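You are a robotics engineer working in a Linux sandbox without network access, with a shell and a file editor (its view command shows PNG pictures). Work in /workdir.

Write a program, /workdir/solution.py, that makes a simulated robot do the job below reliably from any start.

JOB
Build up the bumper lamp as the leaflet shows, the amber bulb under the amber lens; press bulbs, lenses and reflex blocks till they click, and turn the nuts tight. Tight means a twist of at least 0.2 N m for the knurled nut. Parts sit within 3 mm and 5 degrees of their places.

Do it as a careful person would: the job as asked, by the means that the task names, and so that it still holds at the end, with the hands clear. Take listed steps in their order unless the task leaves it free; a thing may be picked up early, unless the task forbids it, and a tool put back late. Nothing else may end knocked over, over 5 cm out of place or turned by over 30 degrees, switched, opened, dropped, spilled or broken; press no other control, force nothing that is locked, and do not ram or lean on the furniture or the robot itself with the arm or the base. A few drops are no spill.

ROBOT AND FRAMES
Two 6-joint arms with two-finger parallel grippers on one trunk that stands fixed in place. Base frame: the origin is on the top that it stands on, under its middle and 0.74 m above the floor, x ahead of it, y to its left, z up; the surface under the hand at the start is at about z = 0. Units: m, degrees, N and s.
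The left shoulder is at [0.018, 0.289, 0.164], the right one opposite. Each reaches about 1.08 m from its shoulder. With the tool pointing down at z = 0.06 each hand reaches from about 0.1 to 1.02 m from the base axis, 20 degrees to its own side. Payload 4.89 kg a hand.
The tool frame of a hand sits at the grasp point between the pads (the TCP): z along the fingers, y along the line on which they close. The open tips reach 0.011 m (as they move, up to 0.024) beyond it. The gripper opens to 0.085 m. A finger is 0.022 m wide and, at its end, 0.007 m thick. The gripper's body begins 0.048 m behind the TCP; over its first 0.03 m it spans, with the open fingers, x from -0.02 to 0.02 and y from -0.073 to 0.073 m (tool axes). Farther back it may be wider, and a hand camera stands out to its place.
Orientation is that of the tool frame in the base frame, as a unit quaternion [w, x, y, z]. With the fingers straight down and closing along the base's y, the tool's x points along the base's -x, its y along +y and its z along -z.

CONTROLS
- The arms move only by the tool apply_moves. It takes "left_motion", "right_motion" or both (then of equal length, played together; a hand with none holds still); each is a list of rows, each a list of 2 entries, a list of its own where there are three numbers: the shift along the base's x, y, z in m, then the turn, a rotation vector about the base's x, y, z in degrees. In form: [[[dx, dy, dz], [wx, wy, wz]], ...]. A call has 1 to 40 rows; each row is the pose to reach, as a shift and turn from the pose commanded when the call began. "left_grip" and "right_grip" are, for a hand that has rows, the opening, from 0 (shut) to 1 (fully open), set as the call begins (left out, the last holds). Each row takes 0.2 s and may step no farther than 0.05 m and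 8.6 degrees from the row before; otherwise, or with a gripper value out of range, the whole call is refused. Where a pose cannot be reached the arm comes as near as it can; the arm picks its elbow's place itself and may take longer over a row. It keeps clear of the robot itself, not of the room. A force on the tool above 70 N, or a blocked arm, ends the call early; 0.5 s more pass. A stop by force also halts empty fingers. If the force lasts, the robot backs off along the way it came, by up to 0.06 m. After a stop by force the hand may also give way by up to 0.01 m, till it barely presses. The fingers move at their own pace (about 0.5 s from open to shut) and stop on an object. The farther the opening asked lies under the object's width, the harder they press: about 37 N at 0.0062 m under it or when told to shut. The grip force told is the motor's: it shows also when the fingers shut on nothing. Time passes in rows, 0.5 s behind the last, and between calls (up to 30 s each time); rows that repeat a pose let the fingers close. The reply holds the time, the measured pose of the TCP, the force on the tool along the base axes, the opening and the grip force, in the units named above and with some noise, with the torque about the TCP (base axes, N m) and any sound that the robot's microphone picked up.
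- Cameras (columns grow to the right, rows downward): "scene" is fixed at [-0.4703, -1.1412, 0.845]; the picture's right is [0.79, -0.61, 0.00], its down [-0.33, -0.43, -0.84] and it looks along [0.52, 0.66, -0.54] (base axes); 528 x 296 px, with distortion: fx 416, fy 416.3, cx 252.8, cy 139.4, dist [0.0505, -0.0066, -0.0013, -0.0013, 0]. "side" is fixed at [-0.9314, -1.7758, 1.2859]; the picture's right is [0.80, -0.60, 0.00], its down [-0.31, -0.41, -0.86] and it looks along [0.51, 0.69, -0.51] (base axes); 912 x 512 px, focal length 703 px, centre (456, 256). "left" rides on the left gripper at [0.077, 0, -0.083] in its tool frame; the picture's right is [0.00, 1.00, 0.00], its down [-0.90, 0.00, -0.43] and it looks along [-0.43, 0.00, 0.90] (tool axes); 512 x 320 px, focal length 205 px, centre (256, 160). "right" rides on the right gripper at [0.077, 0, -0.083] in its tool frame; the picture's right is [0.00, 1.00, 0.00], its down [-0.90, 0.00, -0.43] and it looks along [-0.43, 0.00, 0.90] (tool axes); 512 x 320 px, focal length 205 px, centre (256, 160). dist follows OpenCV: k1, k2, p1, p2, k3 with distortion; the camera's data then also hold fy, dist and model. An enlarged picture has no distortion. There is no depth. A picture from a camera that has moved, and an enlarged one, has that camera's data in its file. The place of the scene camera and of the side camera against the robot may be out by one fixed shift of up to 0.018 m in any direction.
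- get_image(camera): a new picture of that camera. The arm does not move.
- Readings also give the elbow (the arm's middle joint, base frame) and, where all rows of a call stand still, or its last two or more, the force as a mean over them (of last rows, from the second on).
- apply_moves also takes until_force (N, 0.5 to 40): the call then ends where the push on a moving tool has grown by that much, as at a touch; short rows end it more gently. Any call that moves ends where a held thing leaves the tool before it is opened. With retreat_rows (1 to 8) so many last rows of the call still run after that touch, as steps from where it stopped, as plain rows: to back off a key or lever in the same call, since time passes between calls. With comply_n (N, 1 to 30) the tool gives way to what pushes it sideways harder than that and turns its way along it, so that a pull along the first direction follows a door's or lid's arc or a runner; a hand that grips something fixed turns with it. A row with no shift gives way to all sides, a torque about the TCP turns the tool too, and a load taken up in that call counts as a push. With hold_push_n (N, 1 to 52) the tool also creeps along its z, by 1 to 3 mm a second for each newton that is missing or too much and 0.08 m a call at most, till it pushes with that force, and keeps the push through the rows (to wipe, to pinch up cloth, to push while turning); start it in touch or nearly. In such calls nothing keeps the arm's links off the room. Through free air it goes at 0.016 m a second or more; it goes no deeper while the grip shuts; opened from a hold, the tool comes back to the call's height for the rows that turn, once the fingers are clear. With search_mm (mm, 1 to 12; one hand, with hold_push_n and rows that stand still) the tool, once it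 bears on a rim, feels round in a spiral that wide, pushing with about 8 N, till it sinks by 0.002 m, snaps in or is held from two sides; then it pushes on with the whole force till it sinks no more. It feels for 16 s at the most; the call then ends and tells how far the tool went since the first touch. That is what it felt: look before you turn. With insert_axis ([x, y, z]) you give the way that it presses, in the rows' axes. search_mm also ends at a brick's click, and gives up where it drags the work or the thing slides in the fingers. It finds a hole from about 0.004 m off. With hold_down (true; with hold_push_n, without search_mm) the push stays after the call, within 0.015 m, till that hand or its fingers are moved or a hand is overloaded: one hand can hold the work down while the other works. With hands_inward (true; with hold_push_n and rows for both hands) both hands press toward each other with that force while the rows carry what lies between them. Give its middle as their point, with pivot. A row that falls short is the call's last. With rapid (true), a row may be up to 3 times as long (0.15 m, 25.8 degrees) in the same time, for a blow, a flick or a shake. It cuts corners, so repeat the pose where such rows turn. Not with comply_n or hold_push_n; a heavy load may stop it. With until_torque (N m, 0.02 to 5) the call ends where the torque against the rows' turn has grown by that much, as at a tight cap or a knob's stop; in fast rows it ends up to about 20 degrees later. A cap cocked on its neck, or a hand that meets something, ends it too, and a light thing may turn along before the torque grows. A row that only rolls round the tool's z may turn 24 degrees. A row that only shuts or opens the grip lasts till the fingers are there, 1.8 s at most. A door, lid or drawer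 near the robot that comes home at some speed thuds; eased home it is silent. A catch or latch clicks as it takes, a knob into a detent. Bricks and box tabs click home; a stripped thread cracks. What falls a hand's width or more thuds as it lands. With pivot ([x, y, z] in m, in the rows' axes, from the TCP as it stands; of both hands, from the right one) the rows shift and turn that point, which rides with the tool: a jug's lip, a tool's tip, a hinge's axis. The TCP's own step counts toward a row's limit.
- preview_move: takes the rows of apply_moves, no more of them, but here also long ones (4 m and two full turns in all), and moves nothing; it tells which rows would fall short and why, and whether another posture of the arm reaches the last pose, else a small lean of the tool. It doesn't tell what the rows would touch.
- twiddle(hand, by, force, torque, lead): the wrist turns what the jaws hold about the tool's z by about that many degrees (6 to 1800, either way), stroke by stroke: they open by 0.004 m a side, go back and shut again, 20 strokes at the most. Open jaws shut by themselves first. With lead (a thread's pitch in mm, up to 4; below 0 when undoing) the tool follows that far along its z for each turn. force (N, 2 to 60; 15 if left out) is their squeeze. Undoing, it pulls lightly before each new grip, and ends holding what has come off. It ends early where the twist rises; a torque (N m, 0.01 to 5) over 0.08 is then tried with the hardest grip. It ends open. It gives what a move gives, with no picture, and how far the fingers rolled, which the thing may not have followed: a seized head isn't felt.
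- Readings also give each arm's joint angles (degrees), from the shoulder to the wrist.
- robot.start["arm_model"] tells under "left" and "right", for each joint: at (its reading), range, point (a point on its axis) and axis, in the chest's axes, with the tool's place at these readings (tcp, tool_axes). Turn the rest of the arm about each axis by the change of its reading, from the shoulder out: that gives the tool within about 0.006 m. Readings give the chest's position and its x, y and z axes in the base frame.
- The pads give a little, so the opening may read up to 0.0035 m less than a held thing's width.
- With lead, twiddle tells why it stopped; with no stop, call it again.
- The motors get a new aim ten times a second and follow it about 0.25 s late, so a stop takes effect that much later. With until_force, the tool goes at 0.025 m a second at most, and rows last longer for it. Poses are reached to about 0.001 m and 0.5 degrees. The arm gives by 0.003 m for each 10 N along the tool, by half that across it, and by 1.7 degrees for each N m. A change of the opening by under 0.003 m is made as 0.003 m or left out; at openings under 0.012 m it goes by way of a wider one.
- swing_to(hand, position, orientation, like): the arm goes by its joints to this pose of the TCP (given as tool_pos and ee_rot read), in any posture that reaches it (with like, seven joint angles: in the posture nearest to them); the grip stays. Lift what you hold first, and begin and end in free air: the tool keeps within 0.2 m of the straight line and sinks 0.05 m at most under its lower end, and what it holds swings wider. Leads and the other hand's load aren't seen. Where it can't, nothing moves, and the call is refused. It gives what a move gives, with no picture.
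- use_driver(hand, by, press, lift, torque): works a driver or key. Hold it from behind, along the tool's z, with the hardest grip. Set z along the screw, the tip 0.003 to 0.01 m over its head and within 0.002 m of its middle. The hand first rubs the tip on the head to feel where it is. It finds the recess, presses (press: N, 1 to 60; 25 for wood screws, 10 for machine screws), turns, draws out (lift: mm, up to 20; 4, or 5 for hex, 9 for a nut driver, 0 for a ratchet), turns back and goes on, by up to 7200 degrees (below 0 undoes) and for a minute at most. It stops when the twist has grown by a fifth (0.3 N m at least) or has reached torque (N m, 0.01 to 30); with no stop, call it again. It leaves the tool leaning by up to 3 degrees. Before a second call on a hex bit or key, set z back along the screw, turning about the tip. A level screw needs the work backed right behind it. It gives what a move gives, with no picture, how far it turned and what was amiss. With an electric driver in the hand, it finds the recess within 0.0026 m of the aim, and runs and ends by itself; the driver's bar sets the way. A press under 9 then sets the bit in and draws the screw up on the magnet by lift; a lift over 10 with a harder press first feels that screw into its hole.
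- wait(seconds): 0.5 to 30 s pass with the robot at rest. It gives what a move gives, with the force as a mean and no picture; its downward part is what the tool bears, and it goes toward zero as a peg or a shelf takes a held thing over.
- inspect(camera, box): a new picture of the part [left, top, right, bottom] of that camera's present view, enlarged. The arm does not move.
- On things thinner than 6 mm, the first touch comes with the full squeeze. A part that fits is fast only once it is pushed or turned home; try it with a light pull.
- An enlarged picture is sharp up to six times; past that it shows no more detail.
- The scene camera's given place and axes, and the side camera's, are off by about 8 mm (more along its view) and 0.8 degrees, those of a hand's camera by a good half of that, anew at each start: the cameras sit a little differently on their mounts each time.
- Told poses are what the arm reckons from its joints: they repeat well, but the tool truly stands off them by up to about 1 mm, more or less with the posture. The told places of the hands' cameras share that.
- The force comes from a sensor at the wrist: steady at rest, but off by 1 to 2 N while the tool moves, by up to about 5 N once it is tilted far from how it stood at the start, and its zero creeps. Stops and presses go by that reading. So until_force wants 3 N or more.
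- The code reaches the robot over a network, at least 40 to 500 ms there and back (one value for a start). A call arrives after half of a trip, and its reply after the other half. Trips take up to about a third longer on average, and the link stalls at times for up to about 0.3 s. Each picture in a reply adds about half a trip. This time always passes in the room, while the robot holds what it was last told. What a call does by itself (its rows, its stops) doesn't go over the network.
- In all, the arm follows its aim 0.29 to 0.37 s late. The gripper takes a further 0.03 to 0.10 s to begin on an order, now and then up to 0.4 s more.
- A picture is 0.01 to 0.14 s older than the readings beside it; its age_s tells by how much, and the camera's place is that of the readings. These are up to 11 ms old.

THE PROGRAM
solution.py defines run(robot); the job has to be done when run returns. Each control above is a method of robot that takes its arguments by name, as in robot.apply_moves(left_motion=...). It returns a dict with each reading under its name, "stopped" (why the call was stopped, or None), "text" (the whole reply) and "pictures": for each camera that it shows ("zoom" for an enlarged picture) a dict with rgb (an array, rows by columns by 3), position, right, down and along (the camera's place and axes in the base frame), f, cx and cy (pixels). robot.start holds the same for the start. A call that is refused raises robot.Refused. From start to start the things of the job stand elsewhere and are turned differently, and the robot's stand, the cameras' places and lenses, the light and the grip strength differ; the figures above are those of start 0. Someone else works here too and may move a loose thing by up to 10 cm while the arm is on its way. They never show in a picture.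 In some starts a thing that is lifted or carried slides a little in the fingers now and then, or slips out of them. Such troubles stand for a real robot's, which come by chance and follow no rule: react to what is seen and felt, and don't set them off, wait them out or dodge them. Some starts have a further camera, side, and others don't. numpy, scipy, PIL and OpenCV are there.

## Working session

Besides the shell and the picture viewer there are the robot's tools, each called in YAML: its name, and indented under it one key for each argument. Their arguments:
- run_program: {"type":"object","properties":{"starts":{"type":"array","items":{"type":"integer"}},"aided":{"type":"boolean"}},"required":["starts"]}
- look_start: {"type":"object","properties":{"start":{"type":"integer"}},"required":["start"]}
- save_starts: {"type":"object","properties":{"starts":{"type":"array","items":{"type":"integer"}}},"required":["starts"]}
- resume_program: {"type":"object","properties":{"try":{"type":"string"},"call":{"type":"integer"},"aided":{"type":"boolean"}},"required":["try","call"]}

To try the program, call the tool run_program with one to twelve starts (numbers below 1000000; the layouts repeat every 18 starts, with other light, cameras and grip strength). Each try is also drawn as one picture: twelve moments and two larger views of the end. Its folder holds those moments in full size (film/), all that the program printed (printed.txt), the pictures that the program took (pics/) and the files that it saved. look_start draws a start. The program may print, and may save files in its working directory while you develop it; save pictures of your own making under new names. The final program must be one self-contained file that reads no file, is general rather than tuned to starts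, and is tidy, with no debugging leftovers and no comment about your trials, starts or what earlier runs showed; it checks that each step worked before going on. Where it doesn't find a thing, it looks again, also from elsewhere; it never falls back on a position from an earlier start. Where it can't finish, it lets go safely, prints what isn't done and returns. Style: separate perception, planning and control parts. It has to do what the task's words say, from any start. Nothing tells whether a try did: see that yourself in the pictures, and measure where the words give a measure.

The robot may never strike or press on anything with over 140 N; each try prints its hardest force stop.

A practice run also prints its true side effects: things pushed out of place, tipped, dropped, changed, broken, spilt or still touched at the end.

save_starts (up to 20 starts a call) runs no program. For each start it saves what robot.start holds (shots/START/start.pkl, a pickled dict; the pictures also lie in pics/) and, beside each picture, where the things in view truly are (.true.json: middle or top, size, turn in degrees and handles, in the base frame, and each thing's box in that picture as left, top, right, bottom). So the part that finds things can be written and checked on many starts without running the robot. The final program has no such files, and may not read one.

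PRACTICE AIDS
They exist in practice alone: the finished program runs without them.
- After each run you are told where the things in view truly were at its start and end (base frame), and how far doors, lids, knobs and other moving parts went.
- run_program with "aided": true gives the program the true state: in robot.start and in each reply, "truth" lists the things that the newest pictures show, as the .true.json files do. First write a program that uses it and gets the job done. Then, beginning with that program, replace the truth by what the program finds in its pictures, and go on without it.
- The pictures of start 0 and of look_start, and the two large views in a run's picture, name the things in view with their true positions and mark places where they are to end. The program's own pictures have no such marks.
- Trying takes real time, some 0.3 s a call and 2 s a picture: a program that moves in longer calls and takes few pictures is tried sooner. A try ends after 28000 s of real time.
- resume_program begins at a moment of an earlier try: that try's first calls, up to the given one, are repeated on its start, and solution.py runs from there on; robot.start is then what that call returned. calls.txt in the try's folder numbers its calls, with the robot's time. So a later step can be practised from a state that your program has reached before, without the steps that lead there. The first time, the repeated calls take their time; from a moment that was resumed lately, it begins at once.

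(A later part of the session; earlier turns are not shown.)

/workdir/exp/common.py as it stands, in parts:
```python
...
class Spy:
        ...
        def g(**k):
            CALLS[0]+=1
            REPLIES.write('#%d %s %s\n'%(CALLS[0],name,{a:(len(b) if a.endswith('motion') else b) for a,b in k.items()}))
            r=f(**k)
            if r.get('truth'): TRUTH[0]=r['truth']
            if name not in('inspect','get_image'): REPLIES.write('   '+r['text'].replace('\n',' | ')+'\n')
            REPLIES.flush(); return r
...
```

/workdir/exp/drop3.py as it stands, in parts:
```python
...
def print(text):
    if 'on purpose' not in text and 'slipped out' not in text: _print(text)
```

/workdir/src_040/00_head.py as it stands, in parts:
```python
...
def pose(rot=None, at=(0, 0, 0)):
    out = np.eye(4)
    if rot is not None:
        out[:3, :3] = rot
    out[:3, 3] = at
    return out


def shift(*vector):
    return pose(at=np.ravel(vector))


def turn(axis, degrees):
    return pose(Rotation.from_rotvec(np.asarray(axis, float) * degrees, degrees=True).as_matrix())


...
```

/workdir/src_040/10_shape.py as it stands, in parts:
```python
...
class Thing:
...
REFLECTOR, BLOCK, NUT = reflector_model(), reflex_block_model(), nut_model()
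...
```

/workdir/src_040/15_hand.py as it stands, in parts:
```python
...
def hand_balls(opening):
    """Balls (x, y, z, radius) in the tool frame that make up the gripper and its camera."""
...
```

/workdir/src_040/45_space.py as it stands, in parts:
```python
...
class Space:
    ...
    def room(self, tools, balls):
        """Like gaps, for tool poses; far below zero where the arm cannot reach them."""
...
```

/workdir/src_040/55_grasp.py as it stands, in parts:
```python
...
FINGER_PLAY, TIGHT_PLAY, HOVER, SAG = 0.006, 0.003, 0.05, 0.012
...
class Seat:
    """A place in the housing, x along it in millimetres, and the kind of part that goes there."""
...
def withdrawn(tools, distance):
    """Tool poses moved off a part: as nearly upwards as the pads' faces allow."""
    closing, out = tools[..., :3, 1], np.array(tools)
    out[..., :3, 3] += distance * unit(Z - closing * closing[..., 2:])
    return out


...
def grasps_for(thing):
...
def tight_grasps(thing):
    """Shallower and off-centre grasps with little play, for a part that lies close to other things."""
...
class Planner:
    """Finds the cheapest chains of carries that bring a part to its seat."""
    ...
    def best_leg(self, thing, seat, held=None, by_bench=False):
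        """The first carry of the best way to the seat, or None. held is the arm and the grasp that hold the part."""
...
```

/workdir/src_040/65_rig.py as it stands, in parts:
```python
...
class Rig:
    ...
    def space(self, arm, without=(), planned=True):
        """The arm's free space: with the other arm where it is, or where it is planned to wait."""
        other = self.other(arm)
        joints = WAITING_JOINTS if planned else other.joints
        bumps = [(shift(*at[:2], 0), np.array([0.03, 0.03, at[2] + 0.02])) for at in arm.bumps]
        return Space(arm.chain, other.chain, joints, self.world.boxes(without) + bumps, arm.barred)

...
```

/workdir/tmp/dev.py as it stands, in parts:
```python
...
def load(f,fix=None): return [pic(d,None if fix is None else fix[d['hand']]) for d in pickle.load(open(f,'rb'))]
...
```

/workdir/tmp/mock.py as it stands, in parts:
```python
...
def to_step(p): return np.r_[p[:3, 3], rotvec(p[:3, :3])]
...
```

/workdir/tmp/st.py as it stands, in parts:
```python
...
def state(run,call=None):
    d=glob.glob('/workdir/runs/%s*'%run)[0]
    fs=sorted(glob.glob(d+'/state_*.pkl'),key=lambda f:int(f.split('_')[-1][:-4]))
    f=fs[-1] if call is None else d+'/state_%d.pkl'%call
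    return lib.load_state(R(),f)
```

```bash
cd /workdir; cat src/80_work.py src/90_job.py
```

```text
# ======================================================================================
# Control: taking, carrying and fastening parts
# ======================================================================================

FIRM_SQUEEZE = 0.0065
NUT_TORQUE = 0.32


class Worker:
    """Takes parts, carries them and makes them fast."""

    def __init__(self, rig, scout):
        self.rig, self.world, self.scout, self.planner = rig, rig.world, scout, Planner(rig)
        self.held = None  # the arm, the thing and the grasp
        self.clicks_before = 0

    def bring(self, seat, by_bench=False):
        """Brings a part of the seat's kind into the seat, by way of the bench where it has to be taken anew."""
        for nut in self.world.loose(NUT) if seat.kind is NUT and not self.held else []:
            if np.linalg.norm(nut.at - seat.place(self.world.housing.pose)) < 0.01:
                return self.reach_round(nut)
        for _ in range(40):
            thing, leg = self.choose(seat, by_bench)
            note("leg", thing.kind.name, leg and (leg.arm.hand, leg.final, leg.cost, leg.grasp.play, leg.grasp.tool, leg.place))
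            try:
                if leg is None and self.held:
                    self.put_away()
                elif leg is None:
                    raise Lost(thing, "lies where no grasp was found for it")
                elif not self.held:
                    self.take(thing, leg)
                else:
                    self.deliver(leg, seat)
                    if leg.final:
                        return thing
            except NoWay:
                note("no way")
                leg.arm.bar(withdrawn((leg.place if self.held else thing.pose) @ leg.grasp.tool, 0.003))
                continue
            if by_bench and not self.held and thing.kind is BEZEL:
                raise Lost(thing, "has to be measured from end to end")
            by_bench = by_bench and bool(self.held)
        raise Trouble(f"the {seat.kind.name} did not get to its seat")

    def choose(self, seat, by_bench):
        """The part that is easiest to bring, and the carry to begin with."""
        if self.held:
            arm, thing, grasp = self.held
            return thing, self.planner.best_leg(thing, seat, (arm, grasp), by_bench or thing.in_doubt)
        options = []
        for thing in sorted(self.world.loose(seat.kind), key=lambda t: np.linalg.norm(t.at - self.world.housing.at)):
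            if thing.in_doubt:
                self.scout.find_top(thing)
            leg = self.planner.best_leg(thing, seat, by_bench=thing.in_doubt)
            if (leg and leg.final) or box_distance(thing.at, self.world.over_housing()) < 0:
                return thing, leg
            options.append((thing, leg))
        return min(options, key=lambda option: option[1].cost if option[1] else np.inf)

    def take(self, thing, leg):
        """Looks at the part from just above it and grips it, unless it lies otherwise than planned for."""
        arm, planned = leg.arm, thing.pose @ leg.grasp.tool
        from_side = self.scout.side_pictures(thing, arm) if leg.final and thing.kind in BULBS else []
        self.rig.travel(arm, withdrawn(planned, HOVER), grip=leg.grasp.opening, onward=[planned])
        if arm.sees:
            self.scout.refit(thing, self.rig.picture(arm, thing.corners(0.01)), from_side)
        grasps = tight_grasps(thing) if leg.grasp.play == TIGHT_PLAY else grasps_for(thing)
        grasp = min(grasps, key=lambda g: np.dot(gap_between(thing.pose @ g.tool, planned), [1, 0.001]))
        target = thing.pose @ grasp.tool
        far, angle = gap_between(target, planned)
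        if far > 0.7 * grasp.play or angle > 6:
            return
        arm.go(arm.aim_for(withdrawn(target, 0.035)))
        touched = arm.feel(target, 6, 0.005)
        note("down", touched, step_between(target, arm.tool))
        if touched and arm.tool[2, 3] > target[2, 3] + 0.003:
            arm.bar(arm.tool)
            arm.go(withdrawn(arm.aim, HOVER))
            raise Lost(thing, "could not be reached: the fingers met something")
        arm.set_grip(max(0.0, grasp.width - FIRM_SQUEEZE))
        note("shut", arm.opening, grasp.width)
        if not arm.grips(grasp.width):
            arm.set_grip(grasp.opening)
            arm.go(withdrawn(arm.aim, HOVER))
            raise Lost(thing, "was not gripped as planned")
        self.held = arm, thing, dataclasses.replace(grasp, cost=0.0)
        arm.rise(HOVER)

    def reach_round(self, nut):
        """Puts the open fingers round a nut that already sits on its stud."""
        arm, tool = self.reach_top(nut)
        arm.set_grip(2 * (NUT.half[0] + FINGER_PLAY))
        arm.feel(raised(tool, -0.011), 6, 0.005)
        return nut

    def check_hold(self):
        """Keeps track of the held part, and tells if it is no longer between the pads."""
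        arm, thing, grasp = self.held
        thing.pose = arm.tool @ inverse(grasp.tool)
        if not arm.grips(grasp.width):
            self.held = None
            arm.set_grip(grasp.opening)
            arm.back_off(HOVER)
            raise Lost(thing, "slipped out of the fingers")

    def deliver(self, leg, seat):
        """Carries the held part to the leg's place and leaves it there."""
        arm, thing, grasp = self.held
        place, height = leg.place, HOVER
        if leg.final:
            place = self.rig.as_seen_by(arm, place)
            height = seat.place(arm.housing)[2] + FITTINGS[thing.kind].hover * MM - place[2, 3]
        above = raised(place @ grasp.tool, height + SAG * leg.final)
        self.rig.travel(arm, above, load=load_balls(thing.kind, grasp), without=[thing])
        if leg.final:
            self.insert(place, height)
        else:
            self.look_in_hand()
            self.set_down(place)

    def look_in_hand(self):
        """Measures how the part sits between the pads. Tells whether it looks at all as it should."""
        self.check_hold()
        arm, thing, grasp = self.held
        if not arm.sees:
            return False
        picture = self.rig.picture(arm, thing.corners(0.01))
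        fit = held_fit(thing.kind, thing.pose, picture)
        keep("held", [picture], kind=thing.kind.name, at=fit.pose, start=thing.pose, housing=arm.housing)
        note("in hand", fit.score, fit.seen, inverse(arm.tool) @ fit.pose @ grasp.tool)
        if fit.score > 0.5:
            thing.pose, grasp.tool = fit.pose, inverse(fit.pose) @ arm.tool
        return fit.score > 0.28

    def set_down(self, place):
        """Lowers the held part till it touches the bench, or till the hand itself all but does."""
        arm, thing, grasp = self.held
        above = raised(place @ grasp.tool, HOVER)
        depth = min(HOVER + 0.004, self.rig.room_below(arm, above, thing))
        if depth < HOVER - LAST_GAP:
            raise NoWay(f"the hand has no room at the bench as it now holds the {thing.kind.name}")
        arm.go(arm.aim_for(raised(above, -0.01)))
        if not arm.feel(raised(above, 0.012 - depth), 4, 0.005):
            arm.feel(raised(above, -depth), 4, 0.002)
        note("set down", step_between(place @ grasp.tool, arm.tool), depth - HOVER)
        self.check_hold()
        if above[2, 3] - arm.tool[2, 3] < min(depth, HOVER) - 0.006:
            self.world.unclear.append(place[:3, 3])
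            arm.rise(HOVER)
            raise Trouble("something lies where the part was to be set down")
        self.let_go(place, grasp.opening)

    def let_go(self, place, opening):
        arm, thing, _ = self.held
        self.held, thing.pose = None, place
        arm.set_grip(opening)
        arm.rise(HOVER)

    def put_away(self):
        """Leaves the held part on a free spot of the bench, or else on what is right under it."""
        arm, thing, grasp = self.held
        try:
            self.deliver(self.planner.leg_to_bench(arm, thing, grasp), None)
        except NoWay:
            self.check_hold()
            arm.feel(raised(arm.tool, -self.rig.room_below(arm, arm.tool, thing)), 4, 0.003)
            self.let_go(arm.tool @ inverse(grasp.tool), grasp.opening)

    def insert(self, place, hover):
        """Lowers the held part into its seat; where it catches, looks again and then feels for the way in."""
        arm, thing, grasp = self.held
        self.clicks_before = self.rig.clicks()
        for attempt in range(4):
            if not self.look_in_hand():
                break
            if not (grasp.can_seat(thing.kind) and self.planner.fits_there(arm, thing, place, grasp)):
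                raise NoWay(f"the hand cannot seat the {thing.kind.name} as it now holds it")
            target = place @ grasp.tool
            is_in = self.lower(target, hover, feeling=attempt > 0)
            self.check_hold()
            if is_in:
                if thing.kind is not NUT:
                    self.let_go(thing.pose, min(grasp.opening, grasp.width + 0.008))
                return
            arm.back_off(target[2, 3] + hover - arm.tool[2, 3])
        thing.top_known = False
        raise Stuck(f"the {thing.kind.name} would not go into its seat")

    def lower(self, target, hover, feeling):
        """One try at bringing the tool straight down to its target with the held part. Tells whether it got there."""
        arm, fitting = self.held[0], FITTINGS[self.held[1].kind]
        entry = hover - (fitting.hover - fitting.entry) * MM

        def short():
            return (arm.tool[2, 3] - target[2, 3]) / MM

        arm.go(arm.aim_for(raised(target, hover)))
        if hover - entry > 0.02 and arm.feel(raised(target, entry), fitting.push, 0.005):
            note("caught", step_between(target, arm.tool))
            return False
        arm.go(arm.aim_for(raised(target, entry)))
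        for force in (fitting.push, 1.7 * fitting.push):
            arm.feel(raised(target, -0.002), force, 0.001)
            note("pushed", step_between(target, arm.tool), arm.force)
            if short() < 0.7 * fitting.slack:
                return True
        if feeling and short() > fitting.slack:
            arm.play([arm.aim] * 2, hold_push_n=fitting.push + 2, search_mm=3, insert_axis=[0, 0, -1])
            note("searched", step_between(target, arm.tool))
        return short() < fitting.slack

    def fasten(self, thing, seat):
        """Makes a part that was brought to its seat fast there, and makes sure of it."""
        thing.pose = min(seat.poses(self.world.housing.pose), key=lambda home: gap_between(home, thing.pose)[1])
        if thing.kind is NUT:
            self.screw_down(thing)
        elif not FITTINGS[thing.kind].clicks:
            self.scout.check_seat(thing)
        elif not self.press(thing, self.clicks_before + 1):
            raise Lost(thing, "did not click")
        thing.fitted = True

    def screw_down(self, thing):
        """Turns the nut between the fingers down its stud till it is tight. If it binds early, it is begun anew."""
        arm, self.held = self.rig.working, None
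        start, turns = arm.tool[:3, 3], 0.0
        for _ in range(20):
            reply = arm.twiddle(by=900, force=15, torque=NUT_TORQUE, lead=THREAD_PITCH)
            note("twiddle", reply["stopped"], reply["fingers rolled"], arm.tool)
            turns += abs(reply["fingers rolled"]) / 360
            if "torque asked for" in str(reply["stopped"]):
                if turns > THREAD_TURNS - 2:
                    return arm.rise(HOVER)
                arm.twiddle(by=-360 * turns - 90, force=30, lead=-THREAD_PITCH)
                turns = 0.0
            if turns > 2 * THREAD_TURNS or "hold nothing" in str(reply["stopped"]):
                break
            arm.go(arm.aim_for(pose(arm.tool[:3, :3], start - min(turns, THREAD_TURNS) * THREAD_PITCH * MM * Z)))
        arm.rise(HOVER)
        raise Lost(thing, "did not run down its stud till tight")

    def press(self, thing, clicks):
        """Presses on a part's top with the shut fingertips, harder and harder, till there are that many clicks."""
        arm, tool = self.reach_top(thing)
        self.scout.check_seat(thing)
        arm.go(arm.aim_for(raised(tool, 0.014)))
        arm.feel(raised(tool, -0.004), 4, 0.0015)
        note("touch", step_between(tool, arm.tool))
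        if -0.003 < arm.tool[2, 3] - tool[2, 3] < 0.0045:
            for force in (25, 40):
                if self.rig.clicks() < clicks:
                    arm.feel(raised(tool, -0.02), force, 0.001)
                    note("press", force, step_between(tool, arm.tool), self.rig.clicks() - clicks)
            if self.rig.clicks() < clicks:
                arm.play([arm.aim] * 15, hold_push_n=52)
                note("press", 52, step_between(tool, arm.tool), self.rig.clicks() - clicks)
        arm.back_off(HOVER)
        return self.rig.clicks() >= clicks

    def reach_top(self, thing):
        """Takes shut fingers to above a part in its seat. Returns the arm and the pose at which they touch it."""
        for arm, tool in self.planner.top_touches(thing):
            tool = self.rig.as_seen_by(arm, tool)
            try:
                self.rig.travel(arm, raised(tool, 0.04), grip=0.0)
                return arm, tool
            except NoWay:
                continue
        raise NoWay(f"the {thing.kind.name} cannot be reached from above")

    def press_loosened(self):
        """If a part has been heard to pop out, presses the fitted ones again until it is back in."""
        pressed = [thing for thing in self.world.things if thing.fitted and FITTINGS[thing.kind].clicks]
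        for thing in sorted(pressed, key=lambda thing: np.linalg.norm(thing.at - self.rig.working.tool[:3, 3])):
            if self.rig.clicks() < len(pressed) and self.planner.top_touches(thing):
                self.press(thing, len(pressed))
        if self.rig.clicks() < len(pressed):
            raise Trouble("a part has popped out and could not be pressed in again")


# ======================================================================================
# The job
# ======================================================================================

def seats_in_order(bay_colours):
    """The leaflet's steps: reflectors, bulbs, lenses, reflex blocks, bezel, nuts."""
    bays = list(zip(BAYS, bay_colours))
    return ([Seat(REFLECTOR, x) for x in BAYS]
            + [Seat(AMBER_BULB if colour == "amber" else CLEAR_BULB, x) for x, colour in bays]
            + [Seat(LENSES[colour], x) for x, colour in bays]
            + [Seat(BLOCK, x) for x in END_BAYS] + [Seat(BEZEL, 0)] + [Seat(NUT, x) for x in STUDS])


class Job:
    def __init__(self, rig):
        self.rig, self.world, self.scout = rig, rig.world, Scout(rig)
        self.worker = Worker(rig, self.scout)

    def begin(self):
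        for arm in self.rig.arms:
            arm.rise(max(0.0, 0.35 - arm.tool[2, 3]))
        self.scout.explore()

    def fill(self, seat):
        """Fits a part into the seat, mending what goes wrong on the way."""
        trouble = None
        for arm in self.rig.arms:
            arm.barred.clear()
        for _ in range(12):
            if sum(len(arm.bumps) for arm in self.rig.arms) > 2:
                raise Trouble("the arms keep meeting things that were not seen")
            try:
                if self.worker.held:
                    self.worker.check_hold()
                if isinstance(trouble, Lost):
                    self.scout.find_again(trouble.thing, seat)
                if not self.world.loose(seat.kind):
                    self.scout.search_bench(seat.kind)
                    self.scout.search_changes(seat.kind, seat.place(self.world.housing.pose))
                if not self.world.loose(seat.kind):
                    break
                return self.worker.fasten(self.worker.bring(seat, isinstance(trouble, Stuck)), seat)
            except Trouble as latest:
                print(f"While fitting the {seat.kind.name}: {latest}.")
                note("TROUBLE", latest)
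                trouble = latest
        found = self.world.loose(seat.kind)
        raise Trouble(f"the {seat.kind.name} could not be {'fitted' if found else 'found'}")

    def finish(self):
        """Empties the hands and takes them away from the work."""
        steps = [self.worker.put_away] if self.worker.held else []
        arms = sorted(self.rig.arms, key=lambda arm: arm is not self.rig.working)
        for step in steps + [functools.partial(self.rig.stand_aside, arm) for arm in arms]:
            try:
                step()
            except Trouble as trouble:
                print(f"While clearing the hands: {trouble}.")


def run(robot):
    job, seats = Job(Rig(robot, World())), None
    try:
        job.begin()
        seats = seats_in_order(job.world.bay_colours)
        while seats:
            job.fill(seats[0])
            seats.pop(0)
            job.worker.press_loosened()
        job.scout.look_over()
        print("The lamp is built up.")
    except Exception as trouble:  # whatever it is, the hands are still to be emptied and cleared
        left = "everything" if seats is None else ", ".join(seat.kind.name for seat in seats)
        print(f"Stopped: {trouble}. Not fitted: {left or 'nothing'}.")
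    job.finish()
```

```bash
cd /workdir; cat src/15_hand.py src/65_rig.py; cat > tmp/t62.py <<'EOF'
from st import *
lib.note=lambda *a:None
for run in ('040_start627','040_start628','040_start631'):
    ps=load('/workdir/runs/%s/kept.pkl'%run)
    rig=state(run); w=rig.world
    print(run,[(to_step(t.pose)*U).round(0) for t in w.things if t.kind is NUT], [a.joints for a in rig.arms])
EOF
cd tmp; python3 t62.py; for s in 627 628 631; do grep -n "found\|recogn\|again" ../runs/040_start$s/log.txt | tail -4; done
```

```text
# ======================================================================================
# Models of the hand, its camera and the mast between the arms
# ======================================================================================

FULL_OPENING = 0.085
PAD_HALF_WIDTH = 0.011
WIDE_SIZE = np.array([512, 320])
CAMERA_MOUNT = pose(Rotation.from_euler("xyz", [-25.5, 0, 90], degrees=True).as_matrix(), [0.0768, 0, -0.0836])
MAST_RODS = (np.array([[0, 0, 0.0], [0, 0, 0.1], [-0.075, 0, 0.085]]),
             np.array([[0, 0, 0.03], [-0.2, 0, 1.0], [0.055, 0, 0.085]]), np.array([0.055, 0.026, 0.036]))


def fingertip(opening):
    """How far the fingertips stand beyond the TCP; the fingers swing on links as they close."""
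    return np.sqrt(0.0575 ** 2 - (opening / 2 - 0.0055) ** 2) - 0.033


def hand_balls(opening):
    """Balls (x, y, z, radius) in the tool frame that make up the gripper and its camera."""
    tip, half = fingertip(opening), opening / 2
    balls = []
    for side in (-1, 1):
        for x, back in itertools.product((-0.0075, 0, 0.0075), np.linspace(0.0035, 0.036, 6)):
            balls.append([x, side * (half + 0.0037), tip - back, 0.0037])
        knuckle = np.array([half + 0.008, tip - 0.044])
        corner = np.array([half + 0.026, tip - 0.050])
        driver = np.array([0.063, -0.068 - 0.24 * opening])
        for a, b, x in ((knuckle, np.array([0.013, -0.077]), 0.012), (corner, driver, 0.007)):
            for t, s in itertools.product(np.linspace(0, 1, 4), (-1, 1)):
                y, z = a + t * (b - a)
                balls.append([s * x, side * y, z, 0.0085])
    balls += [[0, y, z, 0.021] for y in (-0.02, 0, 0.02) for z in (-0.069, -0.09)]
    balls += [[0, 0, z, 0.04] for z in (-0.12, -0.145)]
    balls += [[0.084, 0, -0.1, 0.021], [0.06, 0, -0.113, 0.012]]
    balls += [[-0.044, y, z, 0.017] for y in (-0.008, 0.008) for z in (-0.096, -0.112)]
    return np.array(balls)


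@functools.cache
def finger_solids(opening):
    """The gripper as convex pieces in the tool frame, for an opening in millimetres."""
    tip, half, hand = fingertip(opening * MM) / MM, opening / 2, Shape()
    for side in (-1, 1):
        hand.solid(corners([11, 3.8, 20], [0, side * (half + 3.8), tip - 20]))
        hand.solid(np.r_[corners([19.5, 9, 7], [0, side * (half + 6), tip - 46]),
                         corners([14, 8, 8], [0, side * (half + 26), tip - 50]),
                         corners([19.5, 30, 8], [0, side * 36, -85])])
    return hand.solid(corners([20, 40, 30], [0, 0, -78])).solids


def hand_rods(tool):
    """A generous outline of a gripper, for the other arm to avoid."""
    starts = carry(tool, [[0, 0, -0.14], [0, -0.05, -0.05], [0, -0.035, 0], [-0.04, 0, -0.1]])
    ends = carry(tool, [[0, 0, -0.07], [0, 0.05, -0.05], [0, 0.035, 0], [0.085, 0, -0.1]])
    return starts, ends, np.array([0.042, 0.035, 0.028, 0.028])


def viewpoint(point, distance, yaw, pitch):
    """The tool pose whose camera sees a point from that far, looking along yaw and pitch from straight down."""
    tool = tool_at([0, 0, 0], yaw, 17.5 - pitch)
    camera = tool @ CAMERA_MOUNT @ turn(X, 8)
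    return shift(point - distance * camera[:3, 2] - camera[:3, 3]) @ tool


class Rig:
    """Both arms and the ways to move and look with them. One arm works while the other waits aside."""

    def __init__(self, robot, world):
        self.robot, self.world, self.readings = robot, world, dict(robot.start, sounds="")
        self.arms = [Arm(robot, hand, self.readings) for hand in HANDS]
        self.seeing_arms = [arm for arm in self.arms if arm.sees]
        self.working = None

    def other(self, arm):
        return self.arms[1 - self.arms.index(arm)]

    def arm_of(self, picture):
        return self.arms[HANDS.index(picture.hand)]

    def clicks(self):
        """How many parts have been heard to snap in, less those heard to pop out."""
        return self.readings["sounds"].count("snap") - self.readings["sounds"].count("pop")

    def as_seen_by(self, arm, at):
        """A pose at the housing, allowing for how that arm stands off its readings there."""
        return arm.housing @ inverse(self.world.housing.pose) @ at

    def space(self, arm, without=(), planned=True):
        """The arm's free space: with the other arm where it is, or where it is planned to wait."""
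        other = self.other(arm)
        joints = WAITING_JOINTS if planned else other.joints
        bumps = [(shift(*at[:2], 0), np.array([0.03, 0.03, at[2] + 0.02])) for at in arm.bumps]
        return Space(arm.chain, other.chain, joints, self.world.boxes(without) + bumps, arm.barred)

    def room_below(self, arm, tool, held):
        """How far the hand can go straight down from a pose."""
        stride = 0.0005
        way = arm.chain.joints([raised(tool, -depth) for depth in np.arange(0, tool[2, 3] + stride, stride)])
        free = self.space(arm, [held]).gaps(way, hand_balls(arm.opening))[0] > 0.001
        return stride * np.argmin(np.r_[free, False])

    def drive(self, arm, target, grip=None, load=np.zeros((0, 4)), without=(), onward=()):
        """Takes the tool to a pose by a free way. Near the robot itself, that and the onward poses are previewed."""
        balls = np.r_[hand_balls(arm.opening), hand_balls(arm.opening if grip is None else grip), load]
        space, goal = self.space(arm, without, False), arm.chain.joints(target)[0]
        way = None if np.isnan(goal[0]) else space.route(arm.joints, goal, balls, arm.trail)
        poses = way and arm.along(way)
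        close = space.room([target, *onward], balls)[1].min() < 0.007
        if way is None or (close and not arm.in_reach(poses + list(onward))):
            raise NoWay(f"no free way for the {arm.hand} arm")
        arm.follow(poses, grip)
        arm.trail += way

    def stand_aside(self, arm):
        try:
            if gap_between(arm.tool, arm.waiting_pose)[0] > 0.01:
                self.drive(arm, arm.waiting_pose)
        except NoWay:
            raise Trouble(f"the {arm.hand} arm is hemmed in") from None

    def travel(self, arm, target, **options):
        self.stand_aside(self.other(arm))
        self.working = arm
        self.drive(arm, target, **options)

    def rods(self, arm, joints, other_joints):
        other = self.other(arm)
        groups = [[part[0] if part.ndim == 3 else part for part in a.chain.rods(q)]
                  for a, q in ((arm, joints), (other, other_joints))]
        return [np.concatenate(part) for part in zip(*groups, hand_rods(other.chain.tool(other_joints)[0]), MAST_RODS)]

    def view(self, arm, joints):
        """What the arm's camera would see from a posture."""
        tool, rods = arm.chain.tool(joints)[0], self.rods(arm, joints, WAITING_JOINTS)
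        return View(tool @ CAMERA_MOUNT @ arm.camera_fix, arm.focal, tool, FULL_OPENING, rods)

    def viewpoints(self, arm, points, distance, directions, without=(), share=0.85):
        """Those poses for (yaw, pitch) directions that the arm can take and that show that share of the points."""
        tools = [viewpoint(np.mean(points, axis=0), distance, *direction) for direction in directions]
        things, robot = self.space(arm).room(tools, hand_balls(FULL_OPENING))
        others = self.world.others(*without)
        for tool, fine in zip(tools, (things > 0.015) & (robot > 0.005)):
            if fine and self.view(arm, arm.chain.joints(tool)[0]).shows(points, others).mean() > share:
                yield tool

    def picture(self, arm, around=None):
        """A picture from the arm's camera; enlarged to the points, if any are given."""
        if around is None:
            data = self.robot.get_image(camera=arm.hand)["pictures"][arm.hand]
        else:
            view = View(arm.tool @ CAMERA_MOUNT @ arm.camera_fix, arm.focal, arm.tool, arm.opening, None)
            pixels = view.project(around).clip(0, WIDE_SIZE)
            low, high = pixels.min(axis=0), pixels.max(axis=0)
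            size = WIDE_SIZE * np.clip(np.max((high - low) / WIDE_SIZE), 1 / 6, 0.99)
            low = np.clip((low + high - size) / 2, 0, WIDE_SIZE - size)
            box = np.r_[low, low + size].round().astype(int).tolist()
            data = self.robot.inspect(camera=arm.hand, box=box)["pictures"]["zoom"]
        rods = self.rods(arm, arm.joints, self.other(arm).joints)
        return Picture(data, arm.camera_fix, arm.hand, arm.tool, arm.opening, rods)
040_start627 [array([ 298., -662.,    8.,   -0.,    0.,    1.]), array([  94., -637.,    8.,    0.,    0.,    1.])] [array([-150. ,  -10.1,  108.1,   98.1,   90. ,   -0.1]), array([ 18.7, -26.8, 147.5, 120.7,  89.9, 108.5])]
040_start628 [array([ 324., -201.,    8.,   -0.,    0.,   -0.]), array([ 252., -101.,   50.,   -0.,    0.,   90.])] [array([-150.1,  -10.1,  108.1,   98. ,   89.8,   -0.2]), array([ 38.7, -10.4, 134.8, 124.8,  90.7,  74.3])]
040_start631 [array([ 136., -370.,   13.,   -1.,   90.,   -0.]), array([250.,   1.,  49.,   0.,  -0.,  90.])] [array([ 49.4,   2.4, 123.1, 126.6,  91.1,   9.7]), array([-150.1,  -10. ,  107.9,   97.8,   89.9,   -0.3])]
417:1368 #690 TROUBLE the nut lies where no grasp was found for it
424:1387 #702 TROUBLE the nut lies where no grasp was found for it
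431:1406 #714 TROUBLE the nut lies where no grasp was found for it
438:1424 #726 TROUBLE the nut lies where no grasp was found for it
367:1199 #546 TROUBLE the nut lies where no grasp was found for it
380:1236 #567 TROUBLE the nut lies where no grasp was found for it
393:1279 #589 TROUBLE the nut lies where no grasp was found for it
404:1308 #600 TROUBLE the nut lies where no grasp was found for it
432:1400 #676 TROUBLE the nut lies where no grasp was found for it
444:1449 #695 TROUBLE the nut lies where no grasp was found for it
456:1499 #714 TROUBLE the nut lies where no grasp was found for it
468:1547 #734 TROUBLE the nut lies where no grasp was found for it
```

```bash
cd /workdir; cat src/60_control.py; cat > tmp/t62.py <<'EOF'
from st import *
lib.note=lambda *a:None
for run,at in (('040_start627',shift(0.150,-0.401,0.008)),('040_start628',shift(0.057,0.062,0.013)@turn(Y,90)),('040_start631',None)):
    rig=state(run); w=rig.world
    nut=Thing(NUT,at) if at is not None else [t for t in w.things if t.kind is NUT and not t.fitted][0]
    if at is not None: w.things.append(nut)
    pl=Planner(rig)
    for name,grasps in (('wide',grasps_for(nut)),('tight',tight_grasps(nut))):
        tools=nut.pose@[g.tool for g in grasps]
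        lean=np.degrees(np.arccos(np.clip(-tools[...,2,2],-1,1)))
        for arm in rig.arms:
            sp=rig.space(arm,[nut])
            res=[sp.room(withdrawn(tools,h),hand_balls(grasps[0].opening)) for h in (0.003,HOVER)]
            th=np.minimum(res[0][0],res[1][0]); ro=np.minimum(res[0][1],res[1][1])
            ok=(th>-0.003)&(lean<62)
            print(run,name,arm.hand,len(grasps),'reach',(th>-1).sum(),'things ok',ok.sum(),'best robot',ro[ok].max() if ok.any() else None, lean[ok][np.argmax(ro[ok])] if ok.any() else None)
    leg=pl.best_leg(nut,Seat(NUT,150)); print(leg and (leg.arm.hand,leg.cost))
EOF
cd tmp; python3 t62.py; grep -n "no way\|leg nut" ../runs/040_start627/log.txt | tail -12 | cut -c1-220
```

```text
# ======================================================================================
# Control: moving the arms
# ======================================================================================

ROW_STRIDE, ROW_SWING, ROWS_PER_CALL = 0.045, 8.0, 40
WAITING_JOINTS = np.array([-150.0, -10, 108, 98, 90, 0])


class Arm:
    """One arm with its gripper and camera."""

    def __init__(self, robot, hand, readings):
        self.robot, self.hand, self.readings = robot, hand, readings
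        self.chain = Chain(robot.start["arm_model"][hand], robot.start["chest position"])
        self.aim = self.tool
        self.housing = None  # the housing's pose as this arm's camera sees it
        self.trail, self.barred = [], []  # the postures that it came by, and those to which no way was found
        self.bumps = []  # where the tool stood when the arm met something unforeseen
        self.camera_fix, self.focal = np.eye(4), robot.start["pictures"][hand]["f"]
        self.sees = not is_blank(robot.start["pictures"][hand]["rgb"])  # a blind arm only fetches for the other
        self.side = self.chain.mirror[1]
        self.waiting_pose = self.chain.tool(WAITING_JOINTS)[0]

    def mirrored(self, x, y, z, yaw, lean):
        """A pose given for the left arm, as this arm takes it."""
        return tool_at([x, self.side * y, z], self.side * yaw, lean)

    @property
    def tool(self):
        w, x, y, z = self.readings[self.hand + "_ee_rot"]
        return pose(Rotation.from_quat([x, y, z, w]).as_matrix(), self.readings[self.hand + "_tool_pos"])

    @property
    def joints(self):
        return np.delete(np.array(self.readings[self.hand + "_joint angles"], float), 2)

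    @property
    def opening(self):
        return self.readings[self.hand + "_opening"]

    def bar(self, tool):
        """Keeps plans away from a tool pose."""
        self.barred.append(self.chain.joints(tool)[0])

    def grips(self, width):
        return -0.004 < self.opening - width < 0.003 and self.readings[self.hand + "_finger_force"] > 5

    def read(self, reply):
        self.readings.update(reply)
        self.readings["sounds"] += str(reply.get("heard", "")) + " "
        return reply

    def rows(self, poses):
        steps = np.array([step_between(self.aim, p) for p in poses])
        for k in range(1, len(steps)):
            angle = np.linalg.norm(steps[k, 3:])
            if angle > 90 and steps[k, 3:] @ steps[k - 1, 3:] < 0:
                steps[k, 3:] *= 1 - 360 / angle
        return [[step[:3].tolist(), step[3:].tolist()] for step in steps]

    def play(self, poses, grip=None, **options):
        """Runs one call through the poses. The aim is what the next call's rows start from."""
        if grip is not None:
            options[self.hand + "_grip"] = float(np.clip(grip / FULL_OPENING, 0, 1))
        try:
            reply = self.read(self.robot.apply_moves(**{self.hand + "_motion": self.rows(poses)}, **options))
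        except self.robot.Refused as refusal:
            self.aim = self.tool
            raise Trouble(f"a move of the {self.hand} arm was refused: {refusal}") from None
        if "hold_push_n" in options or "the measured one" in str(reply["stopped"]):
            self.aim = self.tool
        elif reply["stopped"]:
            way = [p for a, b in zip([self.aim] + poses, poses) for p in line_of_poses(a, b, 0.0002, 0.5)]
            self.aim = min(way, key=lambda p: np.dot(gap_between(p, self.tool), [1, 0.0005]))
        else:
            self.aim = poses[-1]
        return reply

    def follow(self, poses, grip=None):
        """Moves through free air. If it meets something there, it goes a little way back."""
        while poses:
            count = 1
            while count < min(len(poses), ROWS_PER_CALL) and gap_between(self.aim, poses[count])[1] < 160:
                count += 1
            way = [self.aim] + poses[:count]
            stopped = self.play(way[1:], grip)["stopped"]
            poses, grip = poses[count:], None
            if stopped and "held thing" in stopped:
                raise Trouble(f"the {self.hand} hand lost what it held")
            if stopped:
                self.bumps.append(self.tool[:3, 3])
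                self.retrace(way)
                raise Trouble(f"the {self.hand} arm was {stopped}")
            lag = step_between(self.aim, self.tool)
            if np.linalg.norm(lag[:3]) > 0.006 or np.linalg.norm(lag[3:]) > 3:
                self.aim = self.tool
                raise Trouble(f"the {self.hand} arm fell short by {np.linalg.norm(lag[:3]):.3f} m")
            self.aim = nudge(self.aim, 0.3 * lag)

    def retrace(self, way):
        """Goes back by a few of the poses along which the tool has come."""
        here = np.argmin([np.dot(gap_between(p, self.tool), [1, 0.005]) for p in way])
        back = [self.aim] + way[max(0, here - 4):max(1, here)][::-1]
        self.play([p for a, b in zip(back, back[1:]) for p in line_of_poses(a, b, ROW_STRIDE, ROW_SWING)])

    def go(self, target, grip=None, stride=ROW_STRIDE):
        self.follow(line_of_poses(self.aim, target, stride, ROW_SWING), grip)

    def aim_for(self, target):
        """The aim that takes the tool to the target, allowing for how it stands off its aim now."""
        return nudge(self.aim, step_between(self.tool, target))

    def feel(self, target, force, stride):
        """Moves straight to the target, but stops where the push has grown by force. Tells whether it touched."""
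        poses = line_of_poses(self.aim, self.aim_for(target), stride, 2)
        return any(self.play(poses[k:k + ROWS_PER_CALL], until_force=force)["stopped"]
                   for k in range(0, len(poses), ROWS_PER_CALL))

        self.play([self.aim], opening)

    def rise(self, height, grip=None):
        self.go(raised(self.aim, height), grip)

    def back_off(self, height):
        """Rises as well as it can, such as out of a push, under which the tool stood off its aim."""
        self.play(line_of_poses(self.aim, raised(self.aim, height), ROW_STRIDE, ROW_SWING))
        self.aim = self.tool

    def twiddle(self, **options):
        reply = self.read(self.robot.twiddle(hand=self.hand, **options))
        self.aim = self.tool
        return reply

    def along(self, way):
        """Tool poses, one a row, that take the arm through the listed joint angles."""
        fine = np.concatenate([np.linspace(a, b, int(np.max(np.abs(b - a)) / 0.5) + 2)[1:]
                               for a, b in zip(way, way[1:])])
        tools, ends = self.chain.tool(fine), {tuple(joints) for joints in way}
        poses, last, last_joints = [], self.aim, way[0]
        for k, tool in enumerate(tools[:-1]):
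            far, angle = gap_between(last, tools[k + 1])
            if (far > ROW_STRIDE or angle > ROW_SWING or tuple(fine[k]) in ends
                    or np.max(np.abs(fine[k + 1] - last_joints)) > 10):
                poses.append(tool)
                last, last_joints = tool, fine[k]
        return poses + [tools[-1]]

    def in_reach(self, poses):
        picked = np.unique(np.linspace(0, len(poses) - 1, ROWS_PER_CALL).round().astype(int))
        rows = self.rows(poses)
        reply = self.robot.preview_move(**{self.hand + "_motion": [rows[k] for k in picked]})
        return "fall short" not in reply["text"]
040_start627 wide left 144 reach 88 things ok 69 best robot -0.01452756928520122 40.00000000000001
040_start627 wide right 144 reach 39 things ok 14 best robot -0.02052756928520128 40.00000000000001
040_start627 tight left 720 reach 504 things ok 410 best robot -0.007591446905812571 40.00000000000001
040_start627 tight right 720 reach 175 things ok 81 best robot -0.01359144690581269 40.00000000000001
('left', np.float64(84.47781988662496))
040_start628 wide left 12 reach 11 things ok 6 best robot -0.006891021960204052 49.999999999999986
040_start628 wide right 12 reach 11 things ok 6 best robot -0.006891021960204094 49.999999999999986
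040_start628 tight left 48 reach 48 things ok 37 best robot -0.0014421277624787811 49.999999999999986
040_start628 tight right 48 reach 48 things ok 37 best robot -0.0014421277624787811 49.999999999999986
('left', np.float64(34.54128228052865))
040_start631 wide left 12 reach 10 things ok 8 best robot -0.019803490556636612 50.00033654808094
040_start631 wide right 12 reach 8 things ok 6 best robot -0.025803490556636464 50.00033654808094
040_start631 tight left 48 reach 48 things ok 48 best robot -0.012425810381146101 50.00033654808094
040_start631 tight right 48 reach 36 things ok 36 best robot -0.0184258103811459 50.00033654808094
('left', np.float64(77.0006561717101))
390:1295 #652 no way
391:1301 #652 leg nut (right False 590.3 0.003 [18.4 0.0 24.3 -0.0 -140.0 -0.0] [200.0 40.0 7.5 0.0 0.0 -87.6])
392:1302 #653 no way
393:1308 #653 leg nut (left False 647 0.003 [9.2 15.9 24.3 71.6 -124.0 26.1] [200.0 40.0 7.5 0.0 0.0 2.4])
394:1311 #654 no way
395:1311 #654 leg nut None
402:1332 #666 leg nut None
409:1350 #678 leg nut None
416:1368 #690 leg nut None
423:1387 #702 leg nut None
430:1406 #714 leg nut None
437:1424 #726 leg nut None
```

```bash
cd /workdir; for s in 627 628 631; do echo == $s; grep -c "no way" runs/040_start$s/log.txt; grep -i "fall short" runs/040_start$s/replies.txt | cut -c1-520 | sed -n '1p;5p;10p'; grep -c "fall short" runs/040_start$s/replies.txt; done; grep "no way" -B1 runs/040_start628/log.txt | grep leg | head -14 | cut -c1-200
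```

```text
== 627
15
   left hand would fall short: row 40 (row 40: the arm would meet the robot's body; short by 0.049 m and 0.0 degrees; no clear posture reaches the last pose from here; it does with the tool turned by [-12.0, 0.0, 10.0] degrees about the base axes)
   left hand would fall short: row 40 (row 40: the arm would meet the robot's body; short by 0.049 m and 0.0 degrees; no clear posture reaches the last pose from here; it does with the tool turned by [-21.0, 0.0, 21.0] degrees about the base axes)
   left hand would fall short: row 40 (row 40: the arm would meet the robot's body; short by 0.048 m and 0.0 degrees; no clear posture reaches the last pose from here; it does with the tool turned by [-11.0, 0.0, 10.0] degrees about the base axes)
15
== 628
10
   right hand would fall short: row 30, 31, 32, 33, 34, 35, 36, 37, 38, 39, 40 (row 30: joint 6 at its end (1 is at the shoulder); short by 0.007 m and 68.0 degrees; another posture of the arm reaches the last pose)
   right hand would fall short: row 40 (row 40: the arm would meet the robot's body; short by 0.029 m and 0.0 degrees; no clear posture reaches the last pose from here; it does with the tool turned by [-10.0, 19.0, -21.0] degrees about the base axes)
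   right hand would fall short: row 40 (row 40: the arm would meet the robot's body; short by 0.024 m and 0.0 degrees; no clear posture reaches the last pose from here; it does with the tool turned by [-14.0, 27.0, 0.0] degrees about the base axes)
10
== 631
16
   right hand would fall short: row 11, 12, 13, 14 (row 11: the arm would meet the robot's body; short by 0.008 m and 2.0 degrees; another posture of the arm reaches the last pose)
   left hand would fall short: row 10, 11 (row 10: the arm would meet the robot's body; short by 0.007 m and 1.0 degrees; another posture of the arm reaches the last pose)
   right hand would fall short: row 22, 23 (row 22: the arm would meet the robot's body; short by 0.013 m and 4.0 degrees; no clear posture reaches the last pose from here; it does with the tool turned by [-19.0, 0.0, 23.0] degrees about the base axes)
16
 838 #403 leg nut (right True 3.746 0.006 [0.0 0.0 20.0 173.9 46.6 -0.0] [251.7 -100.8 57.2 -0.1 0.1 60.1])
1043 #478 leg nut (right False 21.93 0.006 [-15.4 -1.6 20.8 -7.3 139.8 2.7] [100.0 140.0 7.5 0.0 0.0 -60.0])
1054 #482 leg nut (right False 22.73 0.006 [-16.9 -1.8 19.7 -7.0 134.8 2.9] [100.0 140.0 7.5 0.0 0.0 -60.0])
1058 #483 leg nut (right False 24.62 0.006 [-15.4 -1.6 20.8 -167.0 -8.7 -60.8] [100.0 140.0 7.5 -0.0 -0.0 -150.0])
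1063 #484 leg nut (right False 24.64 0.006 [-16.9 -1.8 19.7 -164.0 -8.6 -67.9] [100.0 140.0 7.5 -0.0 -0.0 -150.0])
1067 #485 leg nut (right False 25.11 0.006 [-18.3 -1.9 18.3 -6.8 129.9 3.2] [340.0 -220.0 7.5 0.0 0.0 90.0])
1069 #486 leg nut (right False 25.81 0.006 [-18.3 -1.9 18.3 -160.7 -8.4 -74.9] [100.0 140.0 7.5 -0.0 -0.0 -120.0])
1072 #487 leg nut (left False 188.5 0.003 [-28.4 -3.0 5.9 -124.2 -6.5 -124.2] [100.0 140.0 13.0 -25.7 86.7 16.5])
1074 #488 leg nut (right False 188.7 0.003 [-28.4 -3.0 5.9 -4.7 89.9 4.7] [340.0 -220.0 13.0 45.1 83.1 -53.5])
1075 #489 leg nut (right False 188.7 0.003 [-28.4 -3.0 5.9 -124.2 -6.5 -124.2] [340.0 -220.0 13.0 45.1 83.1 -53.5])
```

```bash
cd /workdir; cat exp/common.py; ls exp; ls runs/040_start627* | head -40; ls runs/040_start628* | grep state; ls runs/040_start631* | grep state
```

```text
import pickle, time, os
KEPT=[]
def to_step(p): return np.r_[p[:3, 3], rotvec(p[:3, :3])]
Arm.force=property(lambda self: np.array(self.readings[self.hand + "_force"]))
T0=time.time()
def dump(obj,name):
    pickle.dump(obj,open(name,'wb'))
def pd(p):
    d=dict(p.__dict__)
    return {k:d[k] for k in('rgb','told','pose','f','centre','hand','tool','opening','rods','size')}
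def keep(name,pictures,**extra):
    for p in pictures: KEPT.append(dict(pd(p),name=name,call=CALLS[0],truth=TRUTH[0],**extra))
LOG=open('log.txt','w'); REPLIES=open('replies.txt','w')
CALLS=[0]; TRUTH=[None]
def _fmt(x):
    if isinstance(x,np.ndarray):
        if x.shape==(4,4): x=to_step(x)
        if x.shape==(6,): return '['+' '.join('%.1f'%v for v in x*[1e3,1e3,1e3,1,1,1])+']'
        return '['+' '.join('%.4g'%v for v in x.ravel())+']'
    if isinstance(x,(tuple,list)): return '('+' '.join(_fmt(v) for v in x)+')'
    if isinstance(x,(float,np.floating)): return '%.4g'%x
    return str(x)
def note(*a):
    LOG.write('%4.0f #%d '%(time.time()-T0,CALLS[0])+' '.join(_fmt(x) for x in a)+'\n'); LOG.flush()
class Spy:
    def __init__(self,robot,start=None):
        self._r=robot; self.start=start or robot.start; self.Refused=robot.Refused; self.last=None
    def __getattr__(self,name):
        f=getattr(self._r,name)
        def g(**k):
            CALLS[0]+=1
            REPLIES.write('#%d %s %s\n'%(CALLS[0],name,{a:(len(b) if a.endswith('motion') else b) for a,b in k.items()}))
            r=f(**k)
            if r.get('truth'): TRUTH[0]=r['truth']
            if name not in('inspect','get_image'): REPLIES.write('   '+r['text'].replace('\n',' | ')+'\n')
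            REPLIES.flush(); return r
        return g
KINDS={k.name:k for k in list(KIT)+[BEZEL,HOUSING,LEAFLET]+list(PROPS)}
def save_state(rig,tag=None):
    st=rig.robot.start
    dump(dict(call=CALLS[0],things=[dict(t.__dict__,kind=t.kind.name) for t in rig.world.things],
      arms=[{k:getattr(a,k) for k in('camera_fix','housing','aim')} for a in rig.arms],
      colours=rig.world.bay_colours,readings={k:v for k,v in rig.readings.items() if k not in('pictures','truth')},
      start={'arm_model':st['arm_model'],'chest position':st['chest position'],'pictures':{h:{'f':st['pictures'][h]['f'],'rgb':st['pictures'][h]['rgb'][::16,::16]} for h in HANDS}}),'state_%d.pkl'%CALLS[0])
    note('STATE',tag)
def load_state(robot,path):
    s=pickle.load(open(path,'rb')); CALLS[0]=s['call']
    start={**s['readings'],**{k:v for k,v in robot.start.items() if k!='pictures'},**s['start']}
    for h in HANDS: start['pictures'][h].setdefault('rgb',np.full((4,4,3),100))
    world=World(); world.unexplored=[]; world.bay_colours=s.get('colours',['white','red','amber'])
    world.things=[Thing(**dict(t,kind=KINDS[t['kind']])) for t in s['things']]; world.housing=world.things[0]
    rig=Rig(Spy(robot,start),world)
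    for a,d in zip(rig.arms,s['arms']): a.__dict__.update(d)
    return rig
_run,_fill,_begin=run,Job.fill,Job.begin
def _fill2(self,seat):
    note('=====',seat.kind.name,seat.x); _fill(self,seat); save_state(self.rig)
def _begin2(self):
    _begin(self); save_state(self.rig)
Job.fill,Job.begin=_fill2,_begin2
def carry_on(rig):
    job=Job(rig); w=rig.world
    for seat in seats_in_order(w.bay_colours)[sum(t.fitted for t in w.things):]: job.fill(seat)
    job.finish()
def run(robot):
    try: _run(Spy(robot)); note('END')
    finally: dump(KEPT,'kept.pkl')
def true_near(at):
    tr=TRUTH[0]
    if not tr: return None
    ts=tr['things'] if isinstance(tr,dict) else tr
    t=min(ts,key=lambda t:np.linalg.norm(np.array(t['centre'])-at))
    return t['name'],(at-t['centre'])*1000,t.get('yaw'),t.get('tilt')
_add=World.add
def _add2(self,thing):
    note('ADD',thing.kind.name,thing.pose,thing.pose[2,:3],true_near(thing.at)); _add(self,thing)
World.add=_add2
bezeldrop.py
close.py
common.py
drop.py
drop2.py
drop3.py
explore.py
full.py
m.py
m1.py
m2.py
m3.py
m4.py
selfcol.py
survey.py
views.py
where.py
calls.txt
film
film.png
kept.pkl
log.txt
pics
printed.txt
replies.txt
solution.py
state_112.pkl
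state_139.pkl
state_212.pkl
state_234.pkl
state_278.pkl
state_338.pkl
state_397.pkl
state_449.pkl
state_493.pkl
state_516.pkl
state_531.pkl
state_76.pkl
state_92.pkl
state_105.pkl
state_121.pkl
state_138.pkl
state_159.pkl
state_193.pkl
state_216.pkl
state_257.pkl
state_297.pkl
state_338.pkl
state_363.pkl
state_387.pkl
state_403.pkl
state_429.pkl
state_87.pkl
state_106.pkl
state_137.pkl
state_170.pkl
state_195.pkl
state_237.pkl
state_259.pkl
state_300.pkl
state_342.pkl
state_384.pkl
state_408.pkl
state_435.pkl
state_451.pkl
state_510.pkl
state_76.pkl
```

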